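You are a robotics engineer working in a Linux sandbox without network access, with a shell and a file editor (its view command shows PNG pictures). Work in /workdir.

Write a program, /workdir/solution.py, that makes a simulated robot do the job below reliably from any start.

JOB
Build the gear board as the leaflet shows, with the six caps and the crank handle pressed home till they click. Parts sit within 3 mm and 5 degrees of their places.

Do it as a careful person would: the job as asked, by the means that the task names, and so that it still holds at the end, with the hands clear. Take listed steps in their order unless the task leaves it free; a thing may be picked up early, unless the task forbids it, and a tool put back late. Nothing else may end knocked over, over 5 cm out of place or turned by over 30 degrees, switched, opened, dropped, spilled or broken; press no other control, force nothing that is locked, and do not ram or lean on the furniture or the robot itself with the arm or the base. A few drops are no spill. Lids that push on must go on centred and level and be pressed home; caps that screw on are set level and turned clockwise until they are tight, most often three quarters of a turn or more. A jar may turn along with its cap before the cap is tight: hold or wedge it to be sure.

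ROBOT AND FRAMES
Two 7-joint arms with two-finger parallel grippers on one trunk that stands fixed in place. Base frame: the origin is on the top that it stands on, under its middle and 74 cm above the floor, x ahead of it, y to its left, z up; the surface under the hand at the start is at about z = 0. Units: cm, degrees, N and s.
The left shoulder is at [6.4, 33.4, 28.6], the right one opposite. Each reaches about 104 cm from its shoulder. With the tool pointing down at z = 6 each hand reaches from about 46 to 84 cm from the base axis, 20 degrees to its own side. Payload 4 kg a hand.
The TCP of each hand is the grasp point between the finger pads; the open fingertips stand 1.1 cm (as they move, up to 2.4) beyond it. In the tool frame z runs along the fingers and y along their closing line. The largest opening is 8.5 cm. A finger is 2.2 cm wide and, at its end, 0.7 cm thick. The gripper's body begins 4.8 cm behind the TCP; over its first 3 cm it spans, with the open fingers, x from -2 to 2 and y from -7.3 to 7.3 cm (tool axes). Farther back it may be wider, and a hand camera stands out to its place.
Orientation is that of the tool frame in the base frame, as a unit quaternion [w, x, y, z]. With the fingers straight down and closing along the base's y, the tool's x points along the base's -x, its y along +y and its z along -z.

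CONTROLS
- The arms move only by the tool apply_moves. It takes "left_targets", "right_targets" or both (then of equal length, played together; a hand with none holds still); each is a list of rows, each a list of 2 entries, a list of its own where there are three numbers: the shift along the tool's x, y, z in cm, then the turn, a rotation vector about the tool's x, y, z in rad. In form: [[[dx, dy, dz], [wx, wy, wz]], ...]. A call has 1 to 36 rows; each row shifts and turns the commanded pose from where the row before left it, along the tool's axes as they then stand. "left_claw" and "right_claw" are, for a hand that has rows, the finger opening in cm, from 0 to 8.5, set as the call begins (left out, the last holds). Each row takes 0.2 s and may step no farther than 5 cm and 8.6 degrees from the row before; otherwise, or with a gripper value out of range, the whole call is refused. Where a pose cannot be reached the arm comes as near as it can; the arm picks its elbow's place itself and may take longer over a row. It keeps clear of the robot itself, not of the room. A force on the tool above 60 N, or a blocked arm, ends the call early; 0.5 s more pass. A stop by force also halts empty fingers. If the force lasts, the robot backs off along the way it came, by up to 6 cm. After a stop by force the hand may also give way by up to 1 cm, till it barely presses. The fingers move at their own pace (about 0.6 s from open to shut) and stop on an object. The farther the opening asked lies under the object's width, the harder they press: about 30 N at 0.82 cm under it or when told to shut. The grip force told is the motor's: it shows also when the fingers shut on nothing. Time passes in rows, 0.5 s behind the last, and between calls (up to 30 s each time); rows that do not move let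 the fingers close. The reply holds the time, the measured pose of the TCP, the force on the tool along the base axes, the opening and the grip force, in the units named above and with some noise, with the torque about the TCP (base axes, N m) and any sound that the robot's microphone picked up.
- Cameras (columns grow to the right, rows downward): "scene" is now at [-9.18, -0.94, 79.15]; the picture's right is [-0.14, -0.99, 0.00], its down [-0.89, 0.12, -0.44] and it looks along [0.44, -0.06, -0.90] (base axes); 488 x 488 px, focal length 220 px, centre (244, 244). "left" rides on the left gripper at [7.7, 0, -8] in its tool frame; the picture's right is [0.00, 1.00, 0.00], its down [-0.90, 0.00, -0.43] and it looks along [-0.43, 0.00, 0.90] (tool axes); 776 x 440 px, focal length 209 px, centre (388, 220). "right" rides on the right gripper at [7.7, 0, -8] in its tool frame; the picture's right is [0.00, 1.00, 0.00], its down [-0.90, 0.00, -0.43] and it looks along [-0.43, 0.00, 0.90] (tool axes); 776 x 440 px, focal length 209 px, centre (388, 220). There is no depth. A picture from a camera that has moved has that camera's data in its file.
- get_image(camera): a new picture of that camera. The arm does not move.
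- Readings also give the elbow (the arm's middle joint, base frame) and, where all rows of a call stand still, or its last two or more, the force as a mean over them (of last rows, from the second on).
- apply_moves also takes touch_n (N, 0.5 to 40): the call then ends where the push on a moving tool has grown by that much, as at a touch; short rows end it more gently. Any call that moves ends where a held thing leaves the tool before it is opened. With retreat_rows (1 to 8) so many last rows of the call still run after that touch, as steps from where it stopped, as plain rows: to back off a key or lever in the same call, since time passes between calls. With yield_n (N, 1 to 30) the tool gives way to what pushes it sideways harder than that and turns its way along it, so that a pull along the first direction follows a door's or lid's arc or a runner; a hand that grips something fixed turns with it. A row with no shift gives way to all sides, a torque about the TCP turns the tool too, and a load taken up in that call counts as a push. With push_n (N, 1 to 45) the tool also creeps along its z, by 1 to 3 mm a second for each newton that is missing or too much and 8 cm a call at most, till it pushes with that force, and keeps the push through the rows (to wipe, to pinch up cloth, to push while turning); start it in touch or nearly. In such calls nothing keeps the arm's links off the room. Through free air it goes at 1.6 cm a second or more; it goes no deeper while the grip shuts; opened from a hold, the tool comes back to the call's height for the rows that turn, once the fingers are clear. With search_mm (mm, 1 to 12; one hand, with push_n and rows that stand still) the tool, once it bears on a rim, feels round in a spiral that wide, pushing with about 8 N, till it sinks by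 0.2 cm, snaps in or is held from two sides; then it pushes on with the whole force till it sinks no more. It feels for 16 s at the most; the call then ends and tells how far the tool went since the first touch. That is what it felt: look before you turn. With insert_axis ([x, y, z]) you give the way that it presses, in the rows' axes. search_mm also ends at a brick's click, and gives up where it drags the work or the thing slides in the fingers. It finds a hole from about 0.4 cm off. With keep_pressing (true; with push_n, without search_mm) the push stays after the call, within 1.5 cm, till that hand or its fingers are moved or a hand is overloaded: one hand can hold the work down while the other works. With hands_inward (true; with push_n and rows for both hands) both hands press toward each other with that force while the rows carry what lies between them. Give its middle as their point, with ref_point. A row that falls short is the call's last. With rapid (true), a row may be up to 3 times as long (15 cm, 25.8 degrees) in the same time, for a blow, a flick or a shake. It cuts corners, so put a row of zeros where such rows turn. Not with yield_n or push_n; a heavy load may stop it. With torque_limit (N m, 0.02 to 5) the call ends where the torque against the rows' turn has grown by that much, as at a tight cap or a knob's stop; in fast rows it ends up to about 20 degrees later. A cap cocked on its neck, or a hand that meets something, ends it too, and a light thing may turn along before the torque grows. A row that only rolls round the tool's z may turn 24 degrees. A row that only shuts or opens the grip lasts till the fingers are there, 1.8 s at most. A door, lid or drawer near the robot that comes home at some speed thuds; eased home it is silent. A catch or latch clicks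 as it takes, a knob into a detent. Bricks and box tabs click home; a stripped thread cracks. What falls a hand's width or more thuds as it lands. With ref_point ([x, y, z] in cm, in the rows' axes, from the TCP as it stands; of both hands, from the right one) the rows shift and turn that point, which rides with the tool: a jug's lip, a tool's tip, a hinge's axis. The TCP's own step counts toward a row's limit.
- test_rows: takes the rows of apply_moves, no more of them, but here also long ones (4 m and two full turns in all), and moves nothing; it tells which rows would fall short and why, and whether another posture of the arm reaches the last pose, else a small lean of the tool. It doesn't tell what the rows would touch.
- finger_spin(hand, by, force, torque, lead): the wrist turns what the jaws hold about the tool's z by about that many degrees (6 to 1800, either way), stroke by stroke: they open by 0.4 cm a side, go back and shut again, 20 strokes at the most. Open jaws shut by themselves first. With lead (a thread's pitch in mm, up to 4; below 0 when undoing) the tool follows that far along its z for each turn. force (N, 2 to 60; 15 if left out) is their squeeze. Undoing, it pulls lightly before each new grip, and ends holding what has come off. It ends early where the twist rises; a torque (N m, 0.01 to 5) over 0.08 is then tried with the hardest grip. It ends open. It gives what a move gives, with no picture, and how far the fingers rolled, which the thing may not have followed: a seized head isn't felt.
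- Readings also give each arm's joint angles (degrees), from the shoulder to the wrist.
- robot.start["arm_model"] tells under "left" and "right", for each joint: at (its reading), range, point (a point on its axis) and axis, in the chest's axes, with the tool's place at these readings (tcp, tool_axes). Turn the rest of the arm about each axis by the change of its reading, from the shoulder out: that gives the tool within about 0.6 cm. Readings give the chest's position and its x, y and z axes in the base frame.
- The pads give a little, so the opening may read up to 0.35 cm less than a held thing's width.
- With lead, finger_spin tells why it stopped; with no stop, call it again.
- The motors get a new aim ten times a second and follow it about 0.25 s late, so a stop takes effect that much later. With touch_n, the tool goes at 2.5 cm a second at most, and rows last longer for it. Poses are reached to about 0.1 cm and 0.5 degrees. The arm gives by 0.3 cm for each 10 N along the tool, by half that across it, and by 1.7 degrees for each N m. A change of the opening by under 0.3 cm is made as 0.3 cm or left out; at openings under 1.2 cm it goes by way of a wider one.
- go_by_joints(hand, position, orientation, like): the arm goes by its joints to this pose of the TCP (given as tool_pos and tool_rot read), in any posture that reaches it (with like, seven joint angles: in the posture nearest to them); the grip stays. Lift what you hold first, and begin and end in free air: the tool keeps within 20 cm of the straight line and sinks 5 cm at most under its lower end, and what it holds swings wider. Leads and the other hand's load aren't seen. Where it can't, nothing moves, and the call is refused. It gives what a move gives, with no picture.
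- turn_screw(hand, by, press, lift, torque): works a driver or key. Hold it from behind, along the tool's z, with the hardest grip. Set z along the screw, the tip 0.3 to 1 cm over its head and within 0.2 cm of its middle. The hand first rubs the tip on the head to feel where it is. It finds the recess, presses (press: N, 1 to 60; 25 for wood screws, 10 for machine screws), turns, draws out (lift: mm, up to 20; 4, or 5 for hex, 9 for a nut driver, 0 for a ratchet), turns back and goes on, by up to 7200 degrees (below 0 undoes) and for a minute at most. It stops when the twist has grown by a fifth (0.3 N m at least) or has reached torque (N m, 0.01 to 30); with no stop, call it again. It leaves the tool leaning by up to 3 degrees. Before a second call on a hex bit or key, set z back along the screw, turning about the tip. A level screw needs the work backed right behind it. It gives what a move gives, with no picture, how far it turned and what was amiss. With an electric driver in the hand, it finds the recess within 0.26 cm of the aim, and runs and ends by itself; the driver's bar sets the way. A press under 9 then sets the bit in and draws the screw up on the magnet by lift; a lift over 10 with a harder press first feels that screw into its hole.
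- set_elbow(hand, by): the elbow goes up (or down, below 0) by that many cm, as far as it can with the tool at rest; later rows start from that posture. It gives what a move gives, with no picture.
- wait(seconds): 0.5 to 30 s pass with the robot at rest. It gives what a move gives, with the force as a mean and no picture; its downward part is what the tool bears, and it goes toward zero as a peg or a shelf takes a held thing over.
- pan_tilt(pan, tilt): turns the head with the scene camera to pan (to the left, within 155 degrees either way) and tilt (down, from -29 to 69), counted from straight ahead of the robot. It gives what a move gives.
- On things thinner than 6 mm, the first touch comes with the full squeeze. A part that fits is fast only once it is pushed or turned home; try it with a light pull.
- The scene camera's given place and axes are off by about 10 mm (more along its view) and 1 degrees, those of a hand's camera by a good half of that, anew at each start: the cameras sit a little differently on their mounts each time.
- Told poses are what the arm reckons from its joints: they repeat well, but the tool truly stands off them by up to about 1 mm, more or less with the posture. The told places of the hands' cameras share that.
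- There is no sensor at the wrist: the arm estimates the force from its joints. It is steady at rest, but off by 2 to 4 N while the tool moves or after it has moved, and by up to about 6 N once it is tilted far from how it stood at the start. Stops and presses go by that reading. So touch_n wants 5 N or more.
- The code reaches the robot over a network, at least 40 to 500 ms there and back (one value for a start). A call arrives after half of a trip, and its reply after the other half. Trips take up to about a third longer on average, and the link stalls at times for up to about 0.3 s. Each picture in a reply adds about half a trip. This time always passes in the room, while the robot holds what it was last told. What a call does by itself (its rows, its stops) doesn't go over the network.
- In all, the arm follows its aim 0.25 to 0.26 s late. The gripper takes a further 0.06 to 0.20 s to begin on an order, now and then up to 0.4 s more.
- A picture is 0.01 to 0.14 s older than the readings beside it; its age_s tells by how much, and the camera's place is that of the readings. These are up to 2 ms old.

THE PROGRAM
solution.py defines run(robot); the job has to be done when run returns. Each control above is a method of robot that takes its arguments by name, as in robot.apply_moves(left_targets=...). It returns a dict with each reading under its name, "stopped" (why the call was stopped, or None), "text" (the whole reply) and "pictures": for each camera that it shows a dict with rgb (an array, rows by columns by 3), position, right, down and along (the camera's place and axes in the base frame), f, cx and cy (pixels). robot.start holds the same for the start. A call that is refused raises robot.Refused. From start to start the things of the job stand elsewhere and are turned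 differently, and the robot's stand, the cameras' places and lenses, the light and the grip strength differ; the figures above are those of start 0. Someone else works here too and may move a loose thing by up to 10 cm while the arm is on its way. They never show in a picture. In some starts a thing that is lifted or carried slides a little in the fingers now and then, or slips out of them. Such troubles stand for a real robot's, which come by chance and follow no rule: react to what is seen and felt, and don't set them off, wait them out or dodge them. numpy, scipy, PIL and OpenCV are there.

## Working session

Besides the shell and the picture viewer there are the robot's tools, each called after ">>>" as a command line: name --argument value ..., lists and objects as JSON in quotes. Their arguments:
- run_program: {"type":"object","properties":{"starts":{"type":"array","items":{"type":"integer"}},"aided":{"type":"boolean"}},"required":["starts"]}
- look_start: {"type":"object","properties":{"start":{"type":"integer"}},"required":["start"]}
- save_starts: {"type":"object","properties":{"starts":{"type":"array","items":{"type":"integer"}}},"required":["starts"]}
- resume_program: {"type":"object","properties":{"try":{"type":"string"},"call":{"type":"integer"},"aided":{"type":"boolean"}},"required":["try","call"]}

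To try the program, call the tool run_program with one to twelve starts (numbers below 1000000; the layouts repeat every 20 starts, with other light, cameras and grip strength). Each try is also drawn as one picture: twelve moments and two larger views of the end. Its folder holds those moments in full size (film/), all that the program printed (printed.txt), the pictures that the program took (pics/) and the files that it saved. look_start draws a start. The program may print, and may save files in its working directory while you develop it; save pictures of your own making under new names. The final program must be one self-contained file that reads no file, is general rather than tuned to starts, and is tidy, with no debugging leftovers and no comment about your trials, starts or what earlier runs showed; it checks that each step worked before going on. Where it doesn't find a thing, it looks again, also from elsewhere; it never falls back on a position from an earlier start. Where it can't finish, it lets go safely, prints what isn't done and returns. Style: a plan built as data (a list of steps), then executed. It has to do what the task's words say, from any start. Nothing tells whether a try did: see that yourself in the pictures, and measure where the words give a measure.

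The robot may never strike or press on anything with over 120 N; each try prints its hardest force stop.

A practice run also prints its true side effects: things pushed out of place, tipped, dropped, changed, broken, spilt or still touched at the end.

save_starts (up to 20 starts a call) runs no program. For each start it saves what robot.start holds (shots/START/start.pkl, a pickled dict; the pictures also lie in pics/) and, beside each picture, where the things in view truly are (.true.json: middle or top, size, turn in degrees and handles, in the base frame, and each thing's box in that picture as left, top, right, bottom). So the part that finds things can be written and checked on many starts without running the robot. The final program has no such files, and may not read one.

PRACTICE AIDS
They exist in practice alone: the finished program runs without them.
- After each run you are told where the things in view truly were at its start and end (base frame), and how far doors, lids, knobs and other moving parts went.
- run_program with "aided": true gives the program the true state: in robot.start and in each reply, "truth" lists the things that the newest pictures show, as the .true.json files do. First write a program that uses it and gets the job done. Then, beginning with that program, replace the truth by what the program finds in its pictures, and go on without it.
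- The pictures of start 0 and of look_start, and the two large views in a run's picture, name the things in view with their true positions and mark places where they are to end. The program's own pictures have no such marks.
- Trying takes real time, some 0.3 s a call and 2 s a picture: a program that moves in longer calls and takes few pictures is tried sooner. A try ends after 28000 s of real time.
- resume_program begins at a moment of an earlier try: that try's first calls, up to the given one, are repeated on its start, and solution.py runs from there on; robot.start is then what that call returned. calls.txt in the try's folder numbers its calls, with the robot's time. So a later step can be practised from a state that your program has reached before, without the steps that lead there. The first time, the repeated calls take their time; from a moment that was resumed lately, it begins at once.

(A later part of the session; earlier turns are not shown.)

```bash
cd /workdir && cat src/c_kit.py src/d_hand.py src/e_find.py
```

```text
# ---------------------------------------------------------------- the kit and the plan

TRAY_FLOOR, BOARD_TOP, WASHER_TOP, PEG_TOP = 0.4, 2.35, 2.39, 5.9
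BOARD_HALF = np.array([8.245, 15.742])
GEAR_HEIGHT, CRANK_ARM = 2.6, 2.6
LEAFLET_FOOT, LEAFLET_HALF_WIDTH, LEAFLET_SLOPE = 17.0, 22.0, 60.0  # behind the board's middle

# The leaflet's view from above, in its order: colour, teeth, peg and the bearing of a tooth.
# The board's x points away from the builder. The blue gear's tooth is the one by the crank hole.
GEAR_TABLE = [("blue", 16, (-2.197, 9.797), 170.0), ("yellow", 8, (2.336, 5.716), 4.4),
              ("green", 12, (-0.058, 1.213), 23.9), ("red", 10, (3.390, -3.200), 18.6),
              ("purple", 9, (-0.723, -5.770), 26.6), ("orange", 11, (-2.299, -10.621), 11.0)]


def lathe(colour, profile, at=np.eye(4), any_edge=0.0):
    """A round body from its profile of (height, radius)."""
    sections = [(z, polar(radius, np.arange(32) * 360 / 32)) for z, radius in profile]
    return Solid(colour, sections, at, any_edge)


def ring(radius, at):
    """A circular edge whose two sides may have any colour."""
    return lathe(None, [(-0.001, radius), (0.0, radius)], at, any_edge=1.0)


def board_solid():
    def rim(inset):
        corners = [np.sign(polar(1, 45 + start)) * (BOARD_HALF - 2.0)
                   + polar(2.0 - inset, start + np.linspace(0, 90, 5)) for start in range(0, 360, 90)]
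        corners = np.vstack(corners)
        pieces = [2, 2, 2, 2, 24, 2, 2, 2, 2, 48] * 2
        return np.vstack([np.linspace(a, b, n, endpoint=False)
                          for a, b, n in zip(corners, np.roll(corners, -1, axis=0), pieces)])

    return Solid("wood", [(0, rim(0)), (BOARD_TOP - 0.23, rim(0)), (BOARD_TOP, rim(0.23))])


def gear_solid(colour, teeth):
    def toothed(bevel):
        radii = teeth / 4 + np.array([-0.564, -0.282, 0, 0.213, 0.426]) - bevel * np.linspace(0, 0.08, 5)
        half_widths = np.array([0.333, 0.37, 0.315, 0.219, 0.104]) * (1 - 0.48 * bevel)
        flank = np.degrees(np.arcsin(half_widths / radii))
        angles = np.r_[-flank, flank[::-1], 180 / teeth] + 360 / teeth * np.arange(teeth)[:, None]
        return polar(np.tile(np.r_[radii, radii[::-1], radii[0]], teeth), angles.ravel())

    hub = polar(1, (np.arange(11 * teeth) - 4.5) * 360 / (11 * teeth))
    return Solid(colour, [(0, toothed(1)), (0.18, toothed(0)), (0.8, toothed(0)), (1.0, toothed(1)),
                          (1.001, 1.21 * hub), (2.45, 1.21 * hub), (GEAR_HEIGHT, 1.08 * hub)])


@dataclass(eq=False)
class Part:
    name: str
    model: list         # the body, then its inner edges
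    teeth: int          # 0 for a round part
    period: float       # the turn about its axis after which it looks the same; 0 if round
    radius: float
    height: float
    waist: float        # height of its widest place
    width: float        # across the place where it is gripped
    grip: float         # height down to which the fingertips reach
    depth: float        # how far it goes on after it meets the peg or hole

    @property
    def colour(self):
        return self.model[0].colour


def gear(colour, teeth):
    model = [gear_solid(colour, teeth), ring(0.515, shift(z=GEAR_HEIGHT))]
    period = 360 / teeth
    if colour == "blue":
        model, period = model + [ring(0.41, shift(CRANK_ARM, 0, 0.9))], 360
    return Part(f"{colour} gear", model, teeth, period, teeth / 4 + 0.45, GEAR_HEIGHT, 0.6,
                width=2.48, grip=1.25, depth=PEG_TOP - WASHER_TOP)


CAP_PROFILE = [(0, 1.115), (1.05, 1.115), (1.6, 0.81)]
CAP = Part("cap", [lathe("white", CAP_PROFILE, any_edge=0.15), ring(1.115, shift(z=1.05))],
           0, 0, 1.12, 1.6, 0.9, width=2.2, grip=0.2, depth=0.8)
CRANK_PROFILE = [(0, 0.3), (0.1, 0.4), (0.8, 0.4), (0.801, 0.655), (2.55, 0.655), (2.93, 0.92),
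                 (4.73, 0.92), (5.3, 0.47)]
CRANK = Part("crank handle", [lathe("wood", CRANK_PROFILE, any_edge=0.15), ring(0.47, shift(z=5.3))],
             0, 0, 0.92, 5.3, 3.8, width=1.8, grip=2.7, depth=0.9)
GEARS = [gear(colour, teeth) for colour, teeth, _, _ in GEAR_TABLE]
BOARD = board_solid()


@dataclass(eq=False)
class Place:
    """Where a part belongs, in the board's frame, and how far the work on it has come."""
    name: str
    part: Part
    seat: np.ndarray
    filled: bool = False
    clicked: bool = False
    marks: list = field(default_factory=list)   # what shows this spot of the board: empty, filled


def make_plan():
    """The steps of the leaflet as a list of (action, place)."""
    gears, caps = [], []
    for part, (colour, _, peg, tooth) in zip(GEARS, GEAR_TABLE):
        gears.append(Place(part.name, part, shift(*peg, WASHER_TOP) @ turn(z=tooth)))
        caps.append(Place(f"cap of the {colour} gear", CAP, shift(*peg, PEG_TOP - CAP.depth)))
    crank = Place(CRANK.name, CRANK, gears[0].seat @ shift(CRANK_ARM, 0, 0.1))
    return ([(action, place) for place in gears for action in ("fit", "mesh")]
            + [(action, place) for place in caps + [crank] for action in ("fit", "press")]
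            + [("inspect", place) for place in gears + caps + [crank]])


# ---------------------------------------------------------------- a hand

DOWN = turn(y=180)
FINGERTIP = 2.35            # beyond the TCP, at openings under 5 cm
WRIST = 31.0                # behind the TCP
SPAN = (28.0, 70.0)         # distances from shoulder to wrist that the arm manages
SAFE_HEIGHT = 11.5          # of the TCP: the fingers pass over everything on the table


class Setback(Exception):
    """A step did not go as planned."""


def attitude(yaw, tilt=0.0, roll=0.0):
    """Fingers down, then tilted about their closing line so that the wrist goes toward `yaw`."""
    return turn(z=yaw) @ turn(y=tilt) @ turn(x=roll) @ DOWN


def finger_boxes(opening):
    """The fingers, their links and the gripper's body as ranges of the tool's x, y and z."""
    inner = opening / 2
    boxes = [((-1.1, 1.1), (inner + 0.05, inner + 0.7), (-1.4, FINGERTIP)),
             ((-0.85, 0.85), (inner + 0.5, inner + 1.7), (-2.4, 0.7)),
             ((-1.4, 1.4), (inner, inner + 2.1), (-5.0, -1.2)),
             ((-1.4, 1.4), (inner + 1.0, inner + 3.5), (-7.0, -2.0)),
             ((-2.0, 2.0), (0.0, 7.5), (-8.0, -4.8))]
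    return boxes + [(x, (-y[0], -y[1]), z) for x, y, z in boxes]


def hand_points(opening):
    """Points throughout the fingers, the camera and the wrist, in the tool's frame."""
    boxes = finger_boxes(opening) + [((4, 10.5), (-5, 5), (-11, -6)), ((-4, 4), (-4, 4), (-36, -8))]
    return np.array([point for box in boxes
                     for point in itertools.product(*(np.linspace(*span, 3) for span in box))])


class Hand:
    """One arm. Every move is sent as the step from the measured pose, which takes out lag."""

    def __init__(self, robot, name):
        self.robot, self.name = robot, name
        self.shoulder = np.array([*robot.start["arm_model"][name]["point"][0][:2],
                                  robot.start["chest position"][2]])
        self.side = np.sign(self.shoulder[1])
        self.table = 0.0        # the height that this arm reads at the table top
        self.sounds = []
        self.read(robot.start)
        self.mount = inverse(self.pose) @ View(robot.start["pictures"][name]).pose

    def read(self, reply):
        w, x, y, z = reply[f"{self.name}_tool_rot"]
        self.pose = shift(*reply[f"{self.name}_tool_pos"] - self.table * UP)
        self.pose[:3, :3] = Rotation.from_quat([x, y, z, w]).as_matrix()
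        self.opening = reply[f"{self.name}_width"]
        self.listen(reply)

    def listen(self, reply):
        self.sounds += re.findall(r"snap|click|pop", str(reply.get("heard", "")))

    def span(self, pose):
        return length(carry(pose, [0, 0, -WRIST]) - self.shoulder)

    def stance(self, pose):
        """A pose as radius, bearing and height from the shoulder, spin, tilt and roll.

        The spin is the yaw counted from the bearing; the last joint cannot pass a spin of 0.
        """
        out = place_of(pose) - self.shoulder
        yaw, tilt, roll = Rotation.from_matrix((pose @ DOWN)[:3, :3]).as_euler("ZYX", degrees=True)
        return np.array([length(out[:2]), bearing(out), out[2], (yaw - bearing(out)) % 360, tilt, roll])

    def pose_at(self, stance):
        """The pose of a stance, moved in or out as far as the arm's span calls for."""
        radius, way, height, spin, tilt, roll = stance
        pose = shift(*self.shoulder + [*polar(radius, way), height]) @ attitude(way + spin, tilt, roll)
        for _ in range(3):
            span = self.span(pose)
            pose = shift(*polar(np.clip(span, *SPAN) - span, way)) @ pose
        return pose

    def send(self, poses, claw=None, touch=None):
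        """Plays the poses as rows. Tells whether a touch ended them."""
        steps = [inverse(a) @ b for a, b in zip([self.pose] + poses, poses)]
        rows = [[step[:3, 3].tolist(), Rotation.from_matrix(step[:3, :3]).as_rotvec().tolist()]
                for step in steps]
        options = {f"{self.name}_claw": claw, "touch_n": touch}
        options = {name: value for name, value in options.items() if value is not None}
        for first in range(0, len(rows), 36):
            reply = self.robot.apply_moves(**{f"{self.name}_targets": rows[first:first + 36]}, **options)
            self.read(reply)
            if reply["stopped"]:
                if touch and "changed" in reply["stopped"]:
                    return True
                raise Setback(reply["stopped"])
        return False

    def slide(self, goal, step=1.5, touch=None):
        """Goes straight to a pose nearby."""
        way = place_of(goal) - place_of(self.pose)
        swing = Rotation.from_matrix((inverse(self.pose) @ goal)[:3, :3]).as_rotvec(degrees=True)
        count = int(max(length(way) / step, length(swing) / 4)) + 1
        poses = [shift(*way * share) @ self.pose @ turn(*swing * share)
                 for share in np.arange(1, count + 1) / count]
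        return self.send(poses + poses[-1:], touch=touch)

    def rise(self, height=SAFE_HEIGHT):
        if self.pose[2, 3] < height - 0.2:
            self.slide(shift(z=height - self.pose[2, 3]) @ self.pose)

    def travel(self, goal, claw=None):
        """Swings round the shoulder to a pose, starting and ending gently."""
        start, end = self.stance(self.pose), self.stance(goal)
        change = end - start
        distance = length(place_of(goal) - place_of(self.pose))
        swing = length(change[4:]) + max(abs(change[3] + change[1]), abs(change[3]))
        count = int(max(distance / 2.0, swing / 5.0)) + 2
        shares = np.arange(1, count) / count
        poses = [self.pose_at(start + change * share ** 2 * (3 - 2 * share)) for share in shares]
        self.send(poses + [goal, goal], claw=claw)
        if length(place_of(goal) - place_of(self.pose)) > 1.5:
            raise Setback(f"the {self.name} hand fell short of its goal")

    def grip(self, opening):
        self.send([self.pose] * 3, claw=opening)

    def overhead(self, spot, height, spin=None, tilt=None):
        """The pose, within reach, that puts the camera `height` above a spot on the table."""
        now = self.stance(self.pose)
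        spin = (35 if now[3] < 180 else 325) if spin is None else spin
        pose = attitude(bearing(spot - self.shoulder) + spin, tilt or 0.0)
        pose = shift(*[*spot[:2], height] - place_of(pose @ self.mount)) @ pose
        stance = self.stance(pose)
        stance[2] = max(stance[2], SAFE_HEIGHT - self.shoulder[2])
        stance[3] = np.clip(stance[3], 20, 340)
        return self.pose_at(stance)

    def look(self):
        reply = self.robot.get_image(camera=self.name)
        self.listen(reply)
        view = View(reply["pictures"][self.name])
        view.tool, view.opening = self.pose, self.opening
        return self.frame(view)

    def frame(self, view, margin=1):
        """Gives a picture of this hand its camera pose and masks the gripper in it."""
        view.pose = view.tool @ self.mount
        view.clear[:] = 1
        for box in finger_boxes(view.opening):
            view.hide(carry(view.tool, list(itertools.product(*box))), margin)
        return view


# ---------------------------------------------------------------- finding things

GRID = 0.25     # cm to a cell in the maps of the table


def table_map(view, colour, middle, half, height):
    """A colour's likeness as seen from straight above, for things at the given height."""
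    steps = np.arange(-half, half, GRID)
    cells = np.dstack([*np.meshgrid(middle[0] + steps, middle[1] + steps, indexing="ij"),
                       np.full((len(steps), len(steps)), height)])
    pixels = view.project(cells)
    clear = sample(view.clear, pixels)
    return cells, sample(view.likeness(colour), pixels) * clear, clear


def find_board(view):
    """The pose of the wooden rectangle that has the board's size, or None."""
    cells, wood, _ = table_map(view, "wood", (35, 0), 70, BOARD_TOP)
    found = []
    for level in (0.85, 0.7, 0.55, 0.4):
        mask = cv2.morphologyEx(np.uint8(wood > level), cv2.MORPH_OPEN, np.ones((5, 5)))
        for contour in cv2.findContours(mask, cv2.RETR_EXTERNAL, cv2.CHAIN_APPROX_SIMPLE)[0]:
            points = np.float32(cells[contour[:, 0, 1], contour[:, 0, 0], :2])
            middle, size, yaw = cv2.minAreaRect(points)
            error = length(np.sort(size) / (2 * BOARD_HALF) - 1)
            if error < 0.16 and cv2.contourArea(cv2.convexHull(points)) > 0.85 * np.prod(size):
                found.append((error, *middle, wrap(yaw + 90 * (size[0] > size[1]), 180)))
    if not found:
        return None
    _, x, y, yaw = min(found)
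    return shift(x, y) @ turn(z=yaw)


def find_spots(view, part, floor):
    """Places under the camera where the part's colour stands out at its size, best first."""
    eye = place_of(view.pose)
    cells, like, clear = table_map(view, part.colour, eye, eye[2], floor + part.waist)
    reach = int((part.radius + 1.0) / GRID)
    distance = GRID * np.hypot(*np.mgrid[-reach:reach + 1, -reach:reach + 1])
    inside = distance < 0.75 * part.radius
    around = (distance > part.radius + 0.3) & (distance < part.radius + 1.0)

    def mean(zone):
        seen = cv2.filter2D(clear, -1, zone / zone.sum())
        return cv2.filter2D(like, -1, zone / zone.sum()) / np.maximum(seen, 0.3), seen

    (within, seen), (without, _) = mean(inside), mean(around)
    contrast = (within - without) * (seen > 0.6)
    peaks = (contrast == cv2.dilate(contrast, np.ones((reach, reach))))
    peaks &= contrast > (0.04 if part is CAP else 0.2)
    return cells[peaks][np.argsort(-contrast[peaks])] - part.waist * UP


def face_crank_hole(view, pose):
    """Turns the blue gear's pose by whole teeth till its x points at the crank hole."""
    teeth = np.arange(16) * 22.5
    spots = polar(CRANK_ARM, teeth)[:, None] + polar(0.2, np.arange(0, 360, 45))
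    pixels = view.project(carry(pose, np.dstack([spots, np.full(spots.shape[:2], 0.9)])))
    tone = np.log(sample(view.rgb, pixels) + 8)
    odd = length(tone - np.median(tone, axis=(0, 1))).mean(1) * sample(view.clear, pixels).min(1)
    odd -= (np.roll(odd, 2) + np.roll(odd, -2)) / 2
    return pose @ turn(z=teeth[odd.argmax()])


def fit_part(views, part, guess, shifts=(0.5, 0.5, 0.1), lean=0.3, reaches=(6, 3, 2)):
    """The best fit of a part near `guess`, however its teeth stand."""
    spins = np.arange(3) * 120 / part.teeth if part.teeth else [0]
    spread = [*shifts, lean, lean, 10 if part.teeth else 0.01]
    best = max((fit(views, part.model[:1], guess @ turn(z=spin), spread, reaches,
                    axes=guess @ shift(z=part.waist)) for spin in spins), key=lambda f: f.match)
    if part.period == 360:
        best.pose = face_crank_hole(views[0], best.pose)
    return best


def is_clear(found):
    return found.match > 0.6 and found.support >= 14
```

```bash
cd /workdir && cat src/f_job.py dev/hooks.py
```

```text
# ---------------------------------------------------------------- the job

CARRY_HEIGHT = 7.6          # of a held part's underside: above the pegs and caps
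CLOSE_LOOK, WIDE_LOOK = 20.0, 32.0      # heights of the camera
FLOORS = (TRAY_FLOOR, 0.0, BOARD_TOP)
TRIES = 6
# Views of the empty board that show where a camera sits: (place along it, height, spin, tilt).
CALIBRATION_VIEWS = [(0, 32, 35, 0), (8, 22, 35, 22), (-8, 20, 60, 0), (0, 22, 120, -10),
                     (8, 20, 170, 0), (-7, 23, 200, 20), (0, 25, 110, 22)]
# Where to look for parts, from the board's middle: beside it first, then all around.
TRAY_SPOTS = [(0, 30), (0, -30)]
OTHER_SPOTS = [(-8, 0), (-10, 22), (-10, -22), (5, 45), (5, -45), (-10, 45), (-10, -45)]
# Shifts along and across the fingers to try, in turn, where a part does not go on.
TRIAL_SHIFTS = [(0, 0), (0, 0), (0.12, 0), (-0.12, 0), (0, 0.12), (0, -0.12), (0.25, 0), (-0.25, 0)]
PRESS_FORCES = (8, 14, 20, 26, 32, 37, 40)


@dataclass(eq=False)
class Loose:
    part: Part
    pose: np.ndarray


@dataclass
class Transfer:
    """A way to move a part: the hand, the tool's pose in the part's frame, and the part's goal."""
    cost: float
    hand: Hand
    grasp: np.ndarray
    goal: np.ndarray


def grasp_pose(part, spin, tilt):
    """The tool's pose in a part's frame, with the fingers tilted about their closing line."""
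    sine, cosine = np.sin(np.radians(tilt)), np.cos(np.radians(tilt))
    tip = shift(-0.55 * np.clip(3 * sine, -1, 1) * cosine, 0, part.grip + 1.1 * abs(sine))
    return turn(z=spin) @ tip @ attitude(0, tilt) @ shift(z=-FINGERTIP)


def nearest_turn(part, seat, pose):
    """The seat, turned about its axis as near to `pose` as the part's symmetry allows."""
    apart = bearing((inverse(seat) @ pose)[:3, 0])
    return seat @ turn(z=apart - wrap(apart, part.period) if part.period else apart)


class Job:
    def __init__(self, robot, plan):
        self.robot = robot
        self.places = list(dict.fromkeys(place for _, place in plan))
        self.hands = [Hand(robot, "left"), Hand(robot, "right")]
        self.hand = self.hands[0]       # the one at work
        self.board = self.desk = None   # the board's pose, now and as it was set before the leaflet
        self.loose = []
        self.source = self.held = None  # the part in the hand: where it lay, its pose in the tool

    # ------------------------------------------------------------ getting ready

    def prepare(self):
        for hand in self.hands:
            stance = hand.stance(hand.pose)
            x, y, z = place_of(hand.pose)
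            goal = shift(min(x, 38), y, max(z, 27)) @ attitude(stance[1] + stance[3])
            hand.travel(hand.pose_at(hand.stance(goal)), claw=4.5)
        self.board = self.desk = self.search_board()
        for hand in self.hands[::-1]:
            self.stand_aside(hand)
        for hand in self.hands:
            self.calibrate(hand)
        self.desk = self.board
        for spot in TRAY_SPOTS[::-1]:
            self.survey(carry(self.desk, [*spot, 0]))

    def search_board(self):
        """The board's rough pose, from the head's camera or else from a hand's."""
        pan, tilt = self.robot.start["head pan, tilt"]
        for turned in (0, 30, -30):
            if turned:
                self.robot.pan_tilt(pan=pan + turned, tilt=tilt)
            board = find_board(View(self.robot.get_image(camera="scene")["pictures"]["scene"]))
            if board is not None:
                return board
        for hand in self.hands:
            board = find_board(hand.look())
            if board is not None:
                return board
        raise Setback("the board is not to be seen")

    def calibrate(self, hand):
        """Finds how the hand's camera sits, and the table's height, from views of the board."""
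        for _ in range(3):
            self.engage(hand, place_of(self.board))
            views = []
            for along, height, spin, tilt in CALIBRATION_VIEWS:
                hand.travel(hand.overhead(carry(self.board, [0, along, 0]), height, spin, tilt))
                views.append(hand.look())
            mount, board = hand.mount, self.board
            self.adjust_camera(hand, views, [BOARD], 25, (40, 20, 10, 4, 2))
            self.board = max((self.board @ turn(z=way) for way in (0, 180)), key=lambda pose: sum(
                fit([view], self.board_model(), pose, [0.2] * 6, (3,)).support for view in views))
            if self.adjust_camera(hand, views, self.board_model(), 2, (3, 2)) > 0.55:
                hand.table, self.board[2, 3] = self.board[2, 3], 0.0
                hand.pose = shift(z=-hand.table) @ hand.pose
                return
            hand.mount, self.board = mount, board
            self.stand_aside(hand)
            self.board = self.search_board()
        raise Setback(f"the {hand.name} camera does not show the board clearly")

    def adjust_camera(self, hand, views, model, margin, reaches):
        """Fits the camera's mount and the board to all views. Returns the share that agrees."""
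        edges = [fit([hand.frame(view, margin)], model, self.board, [2, 2, 1, 1, 1, 2], reaches).edges[0]
                 for view in views]

        def poses(values):
            return hand.mount @ offset(values[:6]), self.board @ shift(*values[6:9]) @ turn(z=values[9])

        def misses(values):
            mount, board = poses(values)
            return np.concatenate([e.misses(board, e.view.tool @ mount) for e in edges])

        values = np.zeros(10)
        for tolerance in (40, 10, 3, 1.5):
            values, _ = adjust(misses, values, [1] * 6 + [3, 3, 0.2, 3], tolerance)
        agreeing = (np.abs(misses(values)) < 1.2).sum() / sum(e.expected for e in edges)
        hand.mount, self.board = poses(values)
        for view in views:
            hand.frame(view)
        return agreeing

    # ------------------------------------------------------------ keeping clear

    def stand_aside(self, hand, *spots):
        """Takes a hand out to its own side, well away from the board and the given spots."""
        x, y, _ = place_of(self.desk)
        out = max([hand.side * y + 38] + [hand.side * spot[1] + 32 for spot in spots])
        if hand.side * hand.pose[1, 3] < out - 2 or hand.pose[2, 3] < 20:
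            hand.rise()
            stance = hand.stance(shift(x + 3, hand.side * out, 24) @ DOWN)
            stance[3] = np.clip(hand.stance(hand.pose)[3], 35, 325)
            hand.travel(hand.pose_at(stance), claw=4.5)

    def engage(self, hand, *spots):
        """Makes `hand` the one at work and gets the other out of its way."""
        self.stand_aside(next(other for other in self.hands if other is not hand), *spots)
        self.hand = hand
        hand.rise()

    def obstacles(self, without):
        """What stands in a hand's way, as upright cylinders of x, y, radius and top."""
        things = [(item.part, item.pose) for item in self.loose if item not in without]
        things += [(place.part, self.board @ place.seat) for place in self.places
                   if place.filled and place not in without]
        cylinders = [(0, 0, 5, 90)] + [(*hand.shoulder[:2], 7, 40) for hand in self.hands]
        for part, pose in things:
            for low, high, radius in ((0, 1.0, part.radius), (0, part.height, part.width / 2)):
                ends = carry(pose, [(0, 0, low), (0, 0, high)])
                cylinders.append((*ends.mean(0)[:2], radius + length(ends[1, :2] - ends[0, :2]) / 2,
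                                  ends[:, 2].max() + radius * np.sin(np.radians(lean_of(pose)))))
        cylinders += [(*place_of(self.board @ place.seat)[:2], 0.5, PEG_TOP) for place in self.places
                      if place.part.teeth and place not in without]
        return np.array(cylinders)

    def strain(self, hand, pose, points, cylinders):
        """The cost of a tool pose by how near it is to the arm's limits and to other things."""
        spans = np.array([hand.span(pose), hand.span(shift(z=8) @ pose)])
        spin = hand.stance(pose)[3]
        if spans.min() < SPAN[0] or spans.max() > SPAN[1] or not 18 < spin < 342:
            return np.inf
        points = carry(pose, points)
        apart = np.hypot(points[:, :1] - cylinders[:, 0], points[:, 1:2] - cylinders[:, 1])
        on_board, on_desk = carry(inverse(self.board), points), carry(inverse(self.desk), points)
        leaflet = LEAFLET_FOOT + points[:, 2] / np.tan(np.radians(LEAFLET_SLOPE)) - on_desk[:, 0]
        room = min(np.maximum(apart - cylinders[:, 2], points[:, 2:] - cylinders[:, 3]).min(),
                   (np.abs(on_board) - [*BOARD_HALF, BOARD_TOP - 0.5]).max(1).min(),
                   np.maximum(leaflet - 1, np.abs(on_desk[:, 1]) - LEAFLET_HALF_WIDTH).min())
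        if room < 0.15 or points[:, 2].min() < 0.05:
            return np.inf
        return (3 * max(0, 0.9 - room) + 0.1 * max(0, 32 - spans.min())
                + 0.1 * max(0, spans.max() - 62) + 0.03 * max(0, abs(spin - 180) - 145)
                + 0.001 * spin)

    def plan_transfer(self, item, place, tilts=(15, 10, 20, 5, 25, 0, 30, -10)):
        """The easiest way to take a part from where it lies to its place."""
        part, seat = item.part, self.board @ place.seat
        per_period = max(1, round(part.period / 12))
        spins = np.arange(0, 359.9, part.period / per_period or 12)
        at_source, at_seat = hand_points(part.width + 2), hand_points(part.width + 1)
        around = self.obstacles([item, place] + [other for other in self.places if part is CAP
                                                 and length(place_of(other.seat - place.seat)[:2]) < 1])
        ways = []
        for hand, tilt in itertools.product(self.hands, tilts):
            grasps = [grasp_pose(part, spin, tilt) for spin in spins]
            take = np.array([self.strain(hand, item.pose @ g, at_source, around) for g in grasps])
            if np.isfinite(take).any():
                put = np.array([self.strain(hand, seat @ g, at_seat, around) for g in grasps])
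                costs = take[:, None] + put + 0.02 * abs(tilt - tilts[0]) + 0.1 * (hand is not self.hand)
                costs[np.subtract.outer(*[np.arange(len(spins))] * 2) % per_period != 0] = np.inf
                first, last = np.unravel_index(costs.argmin(), costs.shape)
                ways.append(Transfer(costs[first, last], hand, grasps[first],
                                     seat @ turn(z=spins[last] - spins[first])))
        best = min(ways, key=lambda way: way.cost, default=None)
        if best is None or not np.isfinite(best.cost):
            raise Setback(f"neither hand can take the {part.name} to its place")
        return best

    # ------------------------------------------------------------ looking

    def look_at(self, spot, height, spin=None, tilt=None):
        self.hand.rise()
        self.hand.travel(self.hand.overhead(spot, height, spin, tilt))
        return self.hand.look()

    def engage_nearest(self, spot):
        self.engage(min(self.hands, key=lambda hand: length(spot - hand.shoulder)), spot)

    def on_leaflet(self, view, spot):
        """Whether the line of sight to a spot ends on the leaflet, which pictures all the parts."""
        sheet = inverse(self.desk @ shift(LEAFLET_FOOT) @ turn(y=90 - LEAFLET_SLOPE))
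        eye, end = carry(sheet, [place_of(view.pose), spot])
        if eye[0] * end[0] > 0:
            return False
        _, across, up = eye + (end - eye) * eye[0] / (eye[0] - end[0])
        return abs(across) < LEAFLET_HALF_WIDTH and up < 32

    def wanted(self):
        return list(dict.fromkeys(place.part for place in self.places if not place.filled))

    def survey(self, spot, height=WIDE_LOOK):
        """Looks down on a spot and notes the parts that lie around it."""
        self.engage_nearest(spot)
        view = self.look_at(spot, height)
        eye = place_of(view.pose)
        seats = [place_of(self.board @ place.seat) for place in self.places]
        for part in self.wanted():
            seen = []
            for point in find_spots(view, part, TRAY_FLOOR)[:12 if part is CAP else 3]:
                if self.on_leaflet(view, point) or length((point - eye)[:2]) > 0.8 * height:
                    continue
                found = fit_part([view], part, shift(*point), reaches=(4, 3, 2))
                on_board = (np.abs(carry(inverse(self.board), point)[:2]) < BOARD_HALF + 3).all()
                if is_clear(found) and not on_board:
                    seen.append(found)
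            if part is not CAP:
                seen = sorted(seen, key=lambda found: -found.match)[:1]
            for found in seen:
                self.loose = [item for item in self.loose if item.part is not part or part is CAP
                              and length(place_of(item.pose - found.pose)) > 1.5]
                self.loose.append(Loose(part, found.pose))

    def find_loose(self, part):
        """A loose part of this kind. Where none is known, looks all over the table for one."""
        for spot in TRAY_SPOTS + OTHER_SPOTS + [None]:
            known = [item for item in self.loose if item.part is part]
            if known:
                return min(known, key=lambda item: length(place_of(item.pose - self.board)))
            if spot is not None:
                self.survey(carry(self.desk, [*spot, 0]))
        raise Setback(f"no {part.name} is to be found")

    def board_model(self):
        """The board's outline and, for each peg, its washer, its end or its cap."""
        model = [BOARD]
        for wheel, cap in zip(self.places[:6], self.places[6:]):
            if cap.filled:
                model.append(lathe("white", CAP_PROFILE, cap.seat))
            elif wheel.filled:
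                model.append(lathe("wood", [(-0.1, 0.5), (0.7, 0.5), (0.8, 0.4)], cap.seat))
            else:
                model.append(lathe("white", [(-0.05, 1.02), (0, 1.02)], wheel.seat))
        return model

    def sight_board(self, view):
        """The board's pose as this picture shows it, with the arm's own small errors in it."""
        for reaches in ((5, 3, 2), (30, 15, 6, 3, 2)):
            found = fit([view], self.board_model(), self.board, [1, 1, 0.08, 0.15, 0.15, 1], reaches)
            if found.match > 0.45 and found.doubt[:2].max() < 0.1:
                self.board = shift(*place_of(found.pose)[:2]) @ turn(z=bearing(found.pose[:3, 0]))
                return found.pose
        raise Setback("the board is not where it was")

    def sight_held(self, view):
        """The pose of the held part in the tool's frame; it may have slid in the fingers."""
        part, pose = self.source.part, view.tool @ self.held
        axes = pose @ turn(z=bearing((inverse(pose) @ view.tool)[:3, 1]) - 90) @ shift(z=part.grip + 0.5)
        spread = [0.3, 0.1, 0.12, 0.7, 2.0, 5 if part.teeth else 0.01]
        fits = []
        for slid in (0, 0.25, -0.25, 0.5, -0.5):
            guess = axes @ shift(slid) @ inverse(axes) @ pose
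            fits.append(fit([view], part.model, guess, spread, (4, 3, 2), axes @ shift(slid)))
            if fits[-1].match > 0.7:
                break
        best = max(fits, key=lambda found: found.match)
        if best.match < 0.4:
            raise Setback(f"the {part.name} does not sit well in the fingers")
        view.hide(carry(best.pose, part.model[0].rings.reshape(-1, 3)), 2)
        return inverse(view.tool) @ best.pose

    def sight_placed(self, place, view):
        """The pose of a place's part in the board's frame, or None if it is not on its seat."""
        board = self.sight_board(view)
        found = fit_part([view], place.part, board @ place.seat, shifts=(0.15, 0.15, 0.4))
        pose = inverse(board) @ found.pose
        off = place_of(pose - place.seat)
        return pose if is_clear(found) and length(off[:2]) < 0.25 and abs(off[2]) < 0.45 else None

    # ------------------------------------------------------------ handling

    def take(self, item, place):
        """Grips a part, after a close look and one more just above it. Returns its goal."""
        part = item.part
        way = self.plan_transfer(item, place)
        hand = way.hand
        self.engage(hand, place_of(item.pose), place_of(way.goal))
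        _, _, _, spin, tilt, _ = hand.stance(item.pose @ way.grasp)
        views = [self.look_at(place_of(item.pose), CLOSE_LOOK, spin, tilt)]
        self.confirm(item, views)
        way = self.plan_transfer(item, place)
        self.engage(way.hand, place_of(item.pose), place_of(way.goal))
        if way.hand is not hand:
            hand, views = way.hand, []
        tool = item.pose @ way.grasp
        hand.travel(shift(z=max(SAFE_HEIGHT - tool[2, 3], 5)) @ tool, claw=part.width + 2)
        if hand.slide(shift(z=part.height - part.grip + 0.6) @ tool, step=0.5, touch=10):
            raise Setback(f"something is in the way to the {part.name}")
        before = item.pose
        self.confirm(item, views + [hand.look()])
        item.pose = nearest_turn(part, item.pose, before)
        if hand.slide(item.pose @ way.grasp, step=0.25, touch=8):
            raise Setback(f"something is in the way to the {part.name}")
        hand.grip(0)
        if abs(hand.opening - part.width) > 0.3:
            raise Setback(f"the fingers missed the {part.name}")
        self.source, self.held = item, inverse(hand.pose) @ item.pose
        self.held[1, 3] = 0.0
        self.loose.remove(item)
        return way.goal

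    def confirm(self, item, views):
        """Refits a loose part in fresh pictures; forgets it if it has gone."""
        found = fit_part(views, item.part, item.pose, reaches=(8, 4, 2, 2))
        if not is_clear(found):
            self.loose.remove(item)
            raise Setback(f"the {item.part.name} is no longer where it was")
        item.pose = shift(*place_of(found.pose)[:2], TRAY_FLOOR + 0.2 * (item.part is CRANK)) @ turn(
            z=bearing(found.pose[:3, 0]))

    def lift(self):
        hand = self.hand
        hand.rise(hand.pose[2, 3] + CARRY_HEIGHT - (hand.pose @ self.held)[2, 3])
        if hand.opening < self.source.part.width - 0.4:
            raise Setback(f"the {self.source.part.name} has slipped out")

    def aim(self, place):
        """Looks at the held part over its place. Returns the tool's pose that seats it."""
        view = self.hand.look()
        self.held = self.sight_held(view)
        seat = self.sight_board(view) @ place.seat
        if place.part is CRANK:
            wheel = self.places[0]
            on_wheel = inverse(wheel.seat) @ place.seat
            found = fit([view], wheel.part.model[::2], seat @ inverse(on_wheel),
                        [0.1, 0.1, 0.05, 0.2, 0.2, 5])
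            if not is_clear(found):
                raise Setback("the crank hole is not to be seen")
            seat = found.pose @ on_wheel
        return nearest_turn(place.part, seat, view.tool @ self.held) @ inverse(self.held)

    def insert(self, place, goal):
        """Lowers the held part onto its place, giving way to the side where it catches."""
        hand, part = self.hand, place.part
        for above in (0.9, 0.55, 0.3):
            hand.slide(shift(z=part.depth + above) @ goal, step=0.3)
        free, way = place_of(goal), place_of(goal - hand.pose)
        for force in (5, 8, 9, 10):
            way[2] = goal[2, 3] - 0.45 - hand.pose[2, 3]
            hand.slide(shift(*way) @ hand.pose, step=0.12, touch=force)
            gap = hand.pose[2, 3] - goal[2, 3]
            if gap < 0.35:
                return True
            way = 1.5 * (place_of(hand.pose) - free)
            free += way
            if gap > part.depth - 0.3 and force > 5 and length(way[:2]) < 0.05:
                break
        return False

    def let_go(self):
        self.hand.grip(self.source.part.width + 1)
        self.source = self.held = None
        self.hand.rise()

    def put_on(self, place, goal):
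        hand, part = self.hand, place.part
        self.lift()
        hand.travel(shift(z=CARRY_HEIGHT - goal[2, 3]) @ goal @ inverse(self.held))
        for trial in TRIAL_SHIFTS:
            hand.slide(shift(z=goal[2, 3] + part.depth + 1.4 - (hand.pose @ self.held)[2, 3]) @ hand.pose)
            tool = self.aim(place)
            tool = shift(*(tool[:3, :2] @ trial)[:2]) @ tool
            hand.sounds.clear()
            if self.insert(place, tool):
                self.let_go()
                place.clicked = hand.sounds[-1:] in (["snap"], ["click"])
                return
        raise Setback(f"the {place.name} does not go on")

    def recover(self):
        """After a setback: sets down what is still held, and looks at the table afresh."""
        hand = self.hand
        spot = place_of(hand.pose)
        hand.grip(None)
        if self.source and hand.opening > self.source.part.width - 0.4:
            self.lift()
            tool = self.source.pose @ inverse(self.held)
            hand.travel(shift(z=CARRY_HEIGHT - self.source.pose[2, 3]) @ tool)
            hand.slide(shift(z=1.2) @ tool, touch=8)
            hand.slide(shift(z=-0.6) @ tool, step=0.12, touch=5)
            spot = place_of(tool)
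            self.let_go()
        self.source = self.held = None
        hand.grip(max(hand.opening, 4.5))
        hand.rise()
        self.survey(spot)

    # ------------------------------------------------------------ the steps

    def check(self, place):
        """Looks down on a place. Returns its part's pose in the board's frame, or None."""
        _, _, _, spin, tilt, _ = self.hand.stance(self.hand.pose)
        view = self.look_at(place_of(self.board @ place.seat), CLOSE_LOOK, spin, min(tilt, 15))
        place.filled = True
        place.pose = self.sight_placed(place, view)
        place.filled = place.pose is not None
        return place.pose

    def fit(self, place):
        self.put_on(place, self.take(self.find_loose(place.part), place))
        if self.check(place) is None:
            raise Setback(f"the {place.name} is not on its seat")

    def mesh(self, place):
        pass

    def press(self, place):
        """Presses a cap or the crank handle with shut fingertips, ever harder till it clicks."""
        if place.clicked:
            return
        top = self.board @ shift(*place_of(place.pose)[:2], place.seat[2, 3] + place.part.height)
        points, around = hand_points(0), self.obstacles([place])
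        ways = [(self.strain(hand, tool, points, around) + 0.1 * (hand is not self.hand), hand, tool)
                for hand in self.hands for spin in range(0, 360, 15)
                for tool in [top @ attitude(spin) @ shift(z=-FINGERTIP)]]
        cost, hand, tool = min(ways, key=lambda way: way[0])
        if not np.isfinite(cost):
            raise Setback(f"neither hand reaches the {place.name}")
        self.engage(hand, place_of(top))
        hand.travel(shift(z=max(SAFE_HEIGHT - tool[2, 3], 1.5)) @ tool, claw=0)
        hand.slide(shift(z=0.6) @ tool, step=0.5)
        hand.slide(shift(z=0.4) @ tool)
        hand.sounds.clear()
        for force in PRESS_FORCES:
            hand.slide(shift(z=-2.3) @ hand.pose, step=0.07, touch=force)
            if hand.sounds:
                break
        hand.rise()
        hand.grip(4.5)
        place.clicked = hand.sounds[-1:] in (["snap"], ["click"])
        if not place.clicked:
            raise Setback(f"the {place.name} has not clicked")

    def inspect(self, place):
        pass

    def perform(self, action, place):
        for tries_left in reversed(range(TRIES)):
            try:
                return getattr(self, action)(place)
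            except Setback as setback:
                print(f"{action} {place.name}: {setback}")
                self.recover()
                if not tries_left:
                    raise

    def withdraw(self):
        if self.desk is not None:
            for hand in self.hands:
                self.stand_aside(hand)


def run(robot):
    plan = make_plan()
    job = Job(robot, plan)
    done = 0
    try:
        job.prepare()
        for action, place in plan:
            job.perform(action, place)
            done += 1
        print("The gear board is built.")
    except (Setback, robot.Refused) as why:
        print(f"Stopped: {why}")
        print("Not done:", ", ".join(f"{action} {place.name}" for action, place in plan[done:]))
    job.withdraw()


# ================= development hooks =================
import pickle as _pk, time as _tm, traceback as _tb
np.set_printoptions(precision=2, suppress=True, linewidth=200)
_S = dict(t=0, truth=[], log=[], n=0)
class _Rob:
    def __init__(s, r): s._r = r; s.start = r.start; s.Refused = r.Refused; _S['log'].append(('start', {}, _strip(r.start)))
    def __getattr__(s, n):
        def call(**kw):
            r = getattr(s._r, n)(**kw); _S['n'] += 1; _S['log'].append((n, kw, _strip(r))); _S['t'] = r.get('time_s', _S['t']); _S['r'] = r
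            if r.get('truth'): _S['truth'] = r['truth']
            ex = [l for l in r['text'].split('\n') if any(w in l for w in ('heard', 'reach', 'leant', 'blocked', 'passed'))]
            if ex: _p('   !', [e[:150] for e in ex])
            return r
        return call
def _strip(r):
    r = dict(r); r['pictures'] = {k: {a: b for a, b in v.items() if a != 'rgb'} for k, v in r.get('pictures', {}).items()}; return r
def _p(*a): print(f"[{_S['n']} {_S['t']:.0f}]", *a)
def _rv(T): return Rotation.from_matrix(T[:3, :3]).as_rotvec(degrees=True)
def _true(part, pose):
    n = 'peg cap' if part is CAP else part.name; c = carry(pose, [0, 0, part.height / 2]); ts = [t for t in _S['truth'] if t['name'] == n]
    if not ts: return ''
    t = min(ts, key=lambda t: length(t['centre'] - c)); return f"err {c - t['centre']} {wrap(bearing(pose[:3,0]) - t['yaw'], part.period) if part.period else 0:.1f} tilt {t['tilt']}"
def _wrap(cls, name):
    def deco(f):
        old = getattr(cls, name); setattr(cls, name, lambda s, *a, **k: f(old, s, *a, **k))
    return deco
_fit0 = fit
def fit(*a, **k): f = _fit0(*a, **k); _S['fit'] = f; return f
@_wrap(Job, 'adjust_camera')
def _(old, s, h, *a):
    r = old(s, h, *a)
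    if a[2] < 9: _p('calib', h.name, round(r, 2), h.mount[:3, 3], s.board[:3, 3], round(bearing(s.board[:3, 0]), 2))
    return r
@_wrap(Job, 'survey')
def _(old, s, *a, **k):
    old(s, *a, **k); _p('survey', a[0][:2], [f"{i.part.name[:3]} {i.pose[0,3]:.0f},{i.pose[1,3]:.0f},{i.pose[2,3]:.1f},{lean_of(i.pose):.0f}" for i in s.loose])
@_wrap(Job, 'take')
def _(old, s, item, place):
    g = old(s, item, place); h = s.hand; _p('TOOK', place.name, h.name, h.stance(h.pose).round(), '->', h.stance(g @ inverse(s.held)).round(), h.opening, _true(item.part, item.pose)); return g
@_wrap(Job, 'sight_held')
def _(old, s, v):
    h0 = s.held; h = old(s, v); d = (v.tool @ h) @ inverse(v.tool @ h0); _S['hm'] = f"held {h[:3,3] - h0[:3,3]} rot {_rv(shift() @ inverse(v.tool) @ d @ v.tool).round(1)} m {_S['fit'].match:.2f}"; return h
@_wrap(Job, 'aim')
def _(old, s, place):
    b0 = s.board; g = old(s, place); f = _S['fit']; _p('  aim', _S['hm'], f"board m {f.match:.2f} n {f.support} d {(s.board - b0)[:2,3]} z {f.pose[2,3]:.2f}", _true(place.part, s.hand.pose @ s.held)); return g
@_wrap(Hand, 'slide')
def _(old, s, goal, step=1.5, touch=None):
    r = old(s, goal, step, touch); _S.setdefault('sl', []).append((touch, r, s.pose, _S['r'][s.name + '_ft_force'])); return r
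@_wrap(Job, 'insert')
def _(old, s, place, goal):
    _S['sl'] = []
    try: return old(s, place, goal)
    finally: _p('  insert', ' '.join(f"{t or ''}{'' if r or not t else 'x'}{(p - goal)[:3,3]}".replace(' ', ',').replace(',,', ',') for t, r, p, F in _S['sl'][2:]))
@_wrap(Job, 'sight_placed')
def _(old, s, place, v):
    p = old(s, place, v)
    _p('  placed', place.name, None if p is None else f"{(p - place.seat)[:3,3]} {wrap(bearing((inverse(place.seat) @ p)[:3,0]), place.part.period) if place.part.period else 0:.1f} " + _true(place.part, s.board @ p), place.clicked); return p
@_wrap(Job, 'press')
def _(old, s, place):
    _S['sl'] = []
    try: return old(s, place)
    finally:
        if _S['sl']: _p('  press', s.hand.name, ' '.join(f"{t}{'' if r else 'x'}:{p[2,3] - FINGERTIP:.2f}" for t, r, p, F in _S['sl'] if t), place.clicked)
_run0 = run
def run(robot):
    t0 = _tm.process_time()
    try: _run0(_Rob(robot))
    except Exception: print(_tb.format_exc())
    finally: _pk.dump(_S['log'], open('log.pkl', 'wb')); _p('cpu', round(_tm.process_time() - t0))
```

>>> run_program --starts '[0,1]' --aided true

```text
start 0: the program ran to its end; ended at 1023 s after 631 calls; force stops 0; side effects: none; picture: runs/008_start0/film.png
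truly, at the start (base frame, cm): gear board middle [30.0, -9.9, 3.0], turned -90.0 degrees; blue gear middle [36.6, 18.5, 1.7], turned -84.0 degrees; yellow gear middle [36.0, 29.7, 1.7], turned -47.0 degrees; green gear middle [39.2, -34.3, 1.7], turned -17.0 degrees; red gear middle [24.7, 16.3, 1.7], turned 27.0 degrees; purple gear middle [26.3, -33.8, 1.7], turned 57.0 degrees; orange gear middle [24.1, 27.9, 1.7], turned 101.0 degrees; peg cap middle [23.9, -41.5, 1.2], turned -136.0 degrees; peg cap middle [23.7, -47.3, 1.2], turned -136.0 degrees; peg cap middle [29.5, -41.6, 1.2], turned -136.0 degrees; peg cap middle [29.3, -47.4, 1.2], turned -136.0 degrees; peg cap middle [35.1, -41.7, 1.2], turned -136.0 degrees; peg cap middle [34.9, -47.5, 1.2], turned -136.0 degrees; crank handle middle [40.4, -47.4, 3.3], turned -136.0 degrees; leaflet middle [57.0, -9.9, 13.3], turned -90.0 degrees; grey cap tray middle [32.1, -40.2, 0.8], turned -91.0 degrees
truly, at the end (base frame, cm): gear board middle [30.0, -9.9, 3.0], turned -90.0 degrees; blue gear middle [27.8, -0.1, 3.7], turned 170.0 degrees; yellow gear middle [32.4, -4.2, 3.7], turned 54.0 degrees; green gear middle [30.0, -8.6, 3.7], turned 24.0 degrees; red gear middle [33.4, -13.1, 3.7], turned 18.0 degrees; purple gear middle [29.3, -15.6, 3.7], turned -15.0 degrees; orange gear middle [27.7, -20.5, 3.7], turned -54.0 degrees; peg cap middle [32.3, -4.2, 5.9], turned -65.0 degrees; peg cap middle [23.8, -47.3, 1.2], turned -136.0 degrees; peg cap middle [27.8, -0.1, 5.9], turned -65.0 degrees; peg cap middle [29.4, -47.4, 1.2], turned -136.0 degrees; peg cap middle [34.6, -42.0, 1.2], turned -126.0 degrees; peg cap middle [35.0, -47.5, 1.2], turned -136.0 degrees; crank handle middle [40.5,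 -47.3, 3.3], turned -136.0 degrees; grey gear tray middle [30.1, 22.9, 0.7], turned -84.0 degrees; grey cap tray middle [32.1, -40.1, 0.8], turned -91.0 degrees
-0.02] z -0.01 err [ 0.03  0.05 -0.18] 0.0 tilt 1
[571 943]   insert [0.,,0.05,1.34] 5[0.02,0.06,1.33] 8[0.02,0.07,1.32]
[573 944]   aim held [-0.01  0.   -0.01] rot [-0.  -1.3  0. ] m 0.33 board m 0.96 n 192 d [-0.02  0.  ] z -0.02 err [-0.02  0.08 -0.22] 0.0 tilt 1
[579 952]   insert [0.01,0.02,1.42] 5[,0.04,-0.08,1.31] 8[,0.05,-0.07,1.31] 9[,0.05,-0.07,1.31]
[581 953]   aim held [-0.01 -0.02  0.01] rot [-0.1 -1.2 -0. ] m 0.43 board m 0.94 n 196 d [ 0.05 -0.01] z -0.01 err [-0.01  0.02 -0.25] 0.0 tilt 5
[588 963]   insert [-0.04,-0.01,1.34] 5[-0.03,0.01,1.27] 8[,0.05,-0.01,1.25] 9[,0.04,-0.01,1.25] 10[,0.03,-0.01,1.24]
[590 964]   aim held [-0.04 -0.03  0.  ] rot [ 0. -1.  0.] m 0.46 board m 0.95 n 206 d [-0.03  0.04] z -0.05 err [ 0.03  0.04 -0.32] 0.0 tilt 2
[597 973]   insert [0.08,0.02,1.32] 5[0.1,0.05,1.31] 8[0.11,0.04,1.31] 9[0.11,0.05,1.31] 10[0.11,0.05,1.31]
[599 974]   aim held [-0.03  0.01  0.02] rot [ 0.1 -0.7  0. ] m 0.74 board m 0.96 n 210 d [0.01 0.01] z -0.03 err [ 0.03  0.07 -0.33] 0.0 tilt 3
[604 980]   insert [0.03,0.01,1.26] 5[0.03,0.02,1.26] 8[0.04,0.03,1.28]
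[606 982]   aim held [-0.01  0.02 -0.01] rot [ 0.  -0.9  0. ] m 0.55 board m 0.95 n 210 d [-0.03 -0.04] z -0.04 err [ 0.02  0.07 -0.37] 0.0 tilt 3
[613 991]   insert [0.01,0.06,1.32] 5[0.03,0.09,1.32] 8[0.02,0.08,1.32] 9[0.03,0.08,1.3,] 10[0.04,0.1,1.3,]
[615 992]   aim held [-0.13  0.07  0.07] rot [0.1 1.2 0.1] m 0.27 board m 0.95 n 222 d [0.   0.01] z -0.01 err [-0.07  0.18 -0.48] 0.0 tilt 3
[620 998]   insert [,0.01,-0.01,1.09] 5[0.02,0.01,1.09] 8[0.01,0.01,1.09]
fit cap of the yellow gear: the cap of the yellow gear does not go on
[630 1020] survey [ 34.94 -41.87] ['cap 24,-47,0.4,0', 'cap 35,-47,0.4,0', 'cap 29,-47,0.4,0', 'cap 35,-42,0.4,0', 'cra 41,-47,0.4,0']
Stopped: the cap of the yellow gear does not go on
Not done: fit cap of the yellow gear, press cap of the yellow gear, fit cap of the green gear, press cap of the green gear, fit cap of the red gear, press cap of the red gear, fit cap of the purple gear, press cap of the purple gear, fit cap of the orange gear, press cap of the orange gear, fit crank handle, press crank handle, inspect blue gear, inspect yellow gear, inspect green gear, inspect red gear, inspect purple gear, inspect orange gear, inspect cap of the blue gear, inspect cap of the yellow gear, inspect cap of the green gear, inspect cap of the red gear, inspect cap of the purple gear, inspect cap of the orange gear, inspect crank handle
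[631 1023] cpu 18

start 1: the program ran to its end; ended at 530 s after 249 calls; force stops 0; side effects: none; picture: runs/008_start1/film.png
truly, at the start (base frame, cm): gear board middle [26.4, -20.5, 3.0], turned -90.0 degrees; blue gear middle [35.0, 5.0, 1.7], turned -90.0 degrees; yellow gear middle [35.5, 16.2, 1.7], turned -53.0 degrees; green gear middle [36.0, -45.0, 1.7], turned -16.0 degrees; red gear middle [23.0, 4.0, 1.7], turned 21.0 degrees; purple gear middle [23.0, -44.8, 1.7], turned 58.0 degrees; orange gear middle [23.5, 15.6, 1.7], turned 95.0 degrees; peg cap middle [20.8, -52.5, 1.2], turned -135.0 degrees; peg cap middle [20.8, -58.3, 1.2], turned -135.0 degrees; peg cap middle [26.4, -52.5, 1.2], turned -135.0 degrees; peg cap middle [26.4, -58.3, 1.2], turned -135.0 degrees; peg cap middle [32.0, -52.5, 1.2], turned -135.0 degrees; peg cap middle [32.0, -58.3, 1.2], turned -135.0 degrees; crank handle middle [37.5, -58.0, 3.3], turned -135.0 degrees; grey cap tray middle [29.0, -51.0, 0.8], turned -90.0 degrees; grey gear tray middle [29.0, 10.0, 0.7], turned -90.0 degrees
truly, at the end (base frame, cm): gear board middle [26.4, -20.5, 3.0], turned -90.0 degrees; blue gear middle [24.2, -10.7, 3.7], turned 170.0 degrees; yellow gear middle [28.8, -14.8, 3.7], turned 50.0 degrees; green gear middle [26.4, -19.3, 3.7], turned 24.0 degrees; red gear middle [29.8, -23.7, 3.7], turned 162.0 degrees; purple gear middle [25.7, -26.2, 3.7], turned 107.0 degrees; orange gear middle [23.6, 15.6, 1.7], turned 97.0 degrees; peg cap middle [20.8, -52.5, 1.2], turned -135.0 degrees; peg cap middle [20.8, -58.3, 1.2], turned -135.0 degrees; peg cap middle [26.4, -52.5, 1.2], turned -135.0 degrees; peg cap middle [26.4, -58.3, 1.2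], turned -135.0 degrees; peg cap middle [32.0, -52.5, 1.2], turned -135.0 degrees; peg cap middle [32.0, -58.3, 1.2], turned -135.0 degrees; crank handle middle [37.5, -58.0, 3.3], turned -135.0 degrees; grey gear tray middle [29.0, 10.0, 0.7], turned -90.0 degrees; grey cap tray middle [29.0, -51.0, 0.8], turned -90.0 degrees
 0.  ] -0.1 tilt 0
[185 405]    ! ['left hand out of reach, approached as far as the arm can: row 10 (row 10: joint 1 at its end (1 is at the shoulder); short by 1.1 cm and 2.0 degrees)']
fit orange gear: the left hand fell short of its goal
[194 422] survey [23.81 15.56] ['cap 21,-58,0.4,0', 'cra 38,-58,0.4,0', 'ora 24,16,0.4,0']
[201 435] TOOK orange gear left [ 25. -44. -24.  42.  15.  -0.] -> [ 66. -74. -22. 151.  15.  -0.] 2.52 err [-0.02 -0.11  0.  ] -0.0 tilt 0
[203 440]    ! ['left hand out of reach, approached as far as the arm can: row 10 (row 10: joint 1 at its end (1 is at the shoulder); short by 0.8 cm and 1.0 degrees)']
fit orange gear: the left hand fell short of its goal
[212 458] survey [23.84 15.59] ['cap 21,-58,0.4,0', 'cra 38,-58,0.4,0', 'ora 24,16,0.4,0']
[219 470] TOOK orange gear left [ 25. -44. -24.  42.  15.  -0.] -> [ 66. -74. -22. 150.  15.  -0.] 2.52 err [ 0.01 -0.02  0.  ] 0.4 tilt 0
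[221 475]    ! ['left hand out of reach, approached as far as the arm can: row 10 (row 10: joint 1 at its end (1 is at the shoulder); short by 0.7 cm and 1.0 degrees)']
fit orange gear: the left hand fell short of its goal
[230 492] survey [23.82 15.59] ['cap 21,-58,0.4,0', 'cra 38,-58,0.4,0', 'ora 24,16,0.4,0']
[237 505] TOOK orange gear left [ 25. -44. -24.  42.  15.   0.] -> [ 66. -74. -22. 151.  15.   0.] 2.52 err [-0.03 -0.08  0.  ] 0.2 tilt 0
[239 510]    ! ['left hand out of reach, approached as far as the arm can: row 10 (row 10: joint 1 at its end (1 is at the shoulder); short by 0.7 cm and 1.0 degrees)']
fit orange gear: the left hand fell short of its goal
[248 527] survey [23.8 15.6] ['cap 21,-58,0.4,0', 'cra 38,-58,0.4,0', 'ora 24,16,0.4,0']
Stopped: the left hand fell short of its goal
Not done: fit orange gear, mesh orange gear, fit cap of the blue gear, press cap of the blue gear, fit cap of the yellow gear, press cap of the yellow gear, fit cap of the green gear, press cap of the green gear, fit cap of the red gear, press cap of the red gear, fit cap of the purple gear, press cap of the purple gear, fit cap of the orange gear, press cap of the orange gear, fit crank handle, press crank handle, inspect blue gear, inspect yellow gear, inspect green gear, inspect red gear, inspect purple gear, inspect orange gear, inspect cap of the blue gear, inspect cap of the yellow gear, inspect cap of the green gear, inspect cap of the red gear, inspect cap of the purple gear, inspect cap of the orange gear, inspect crank handle
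[249 530] cpu 12
```

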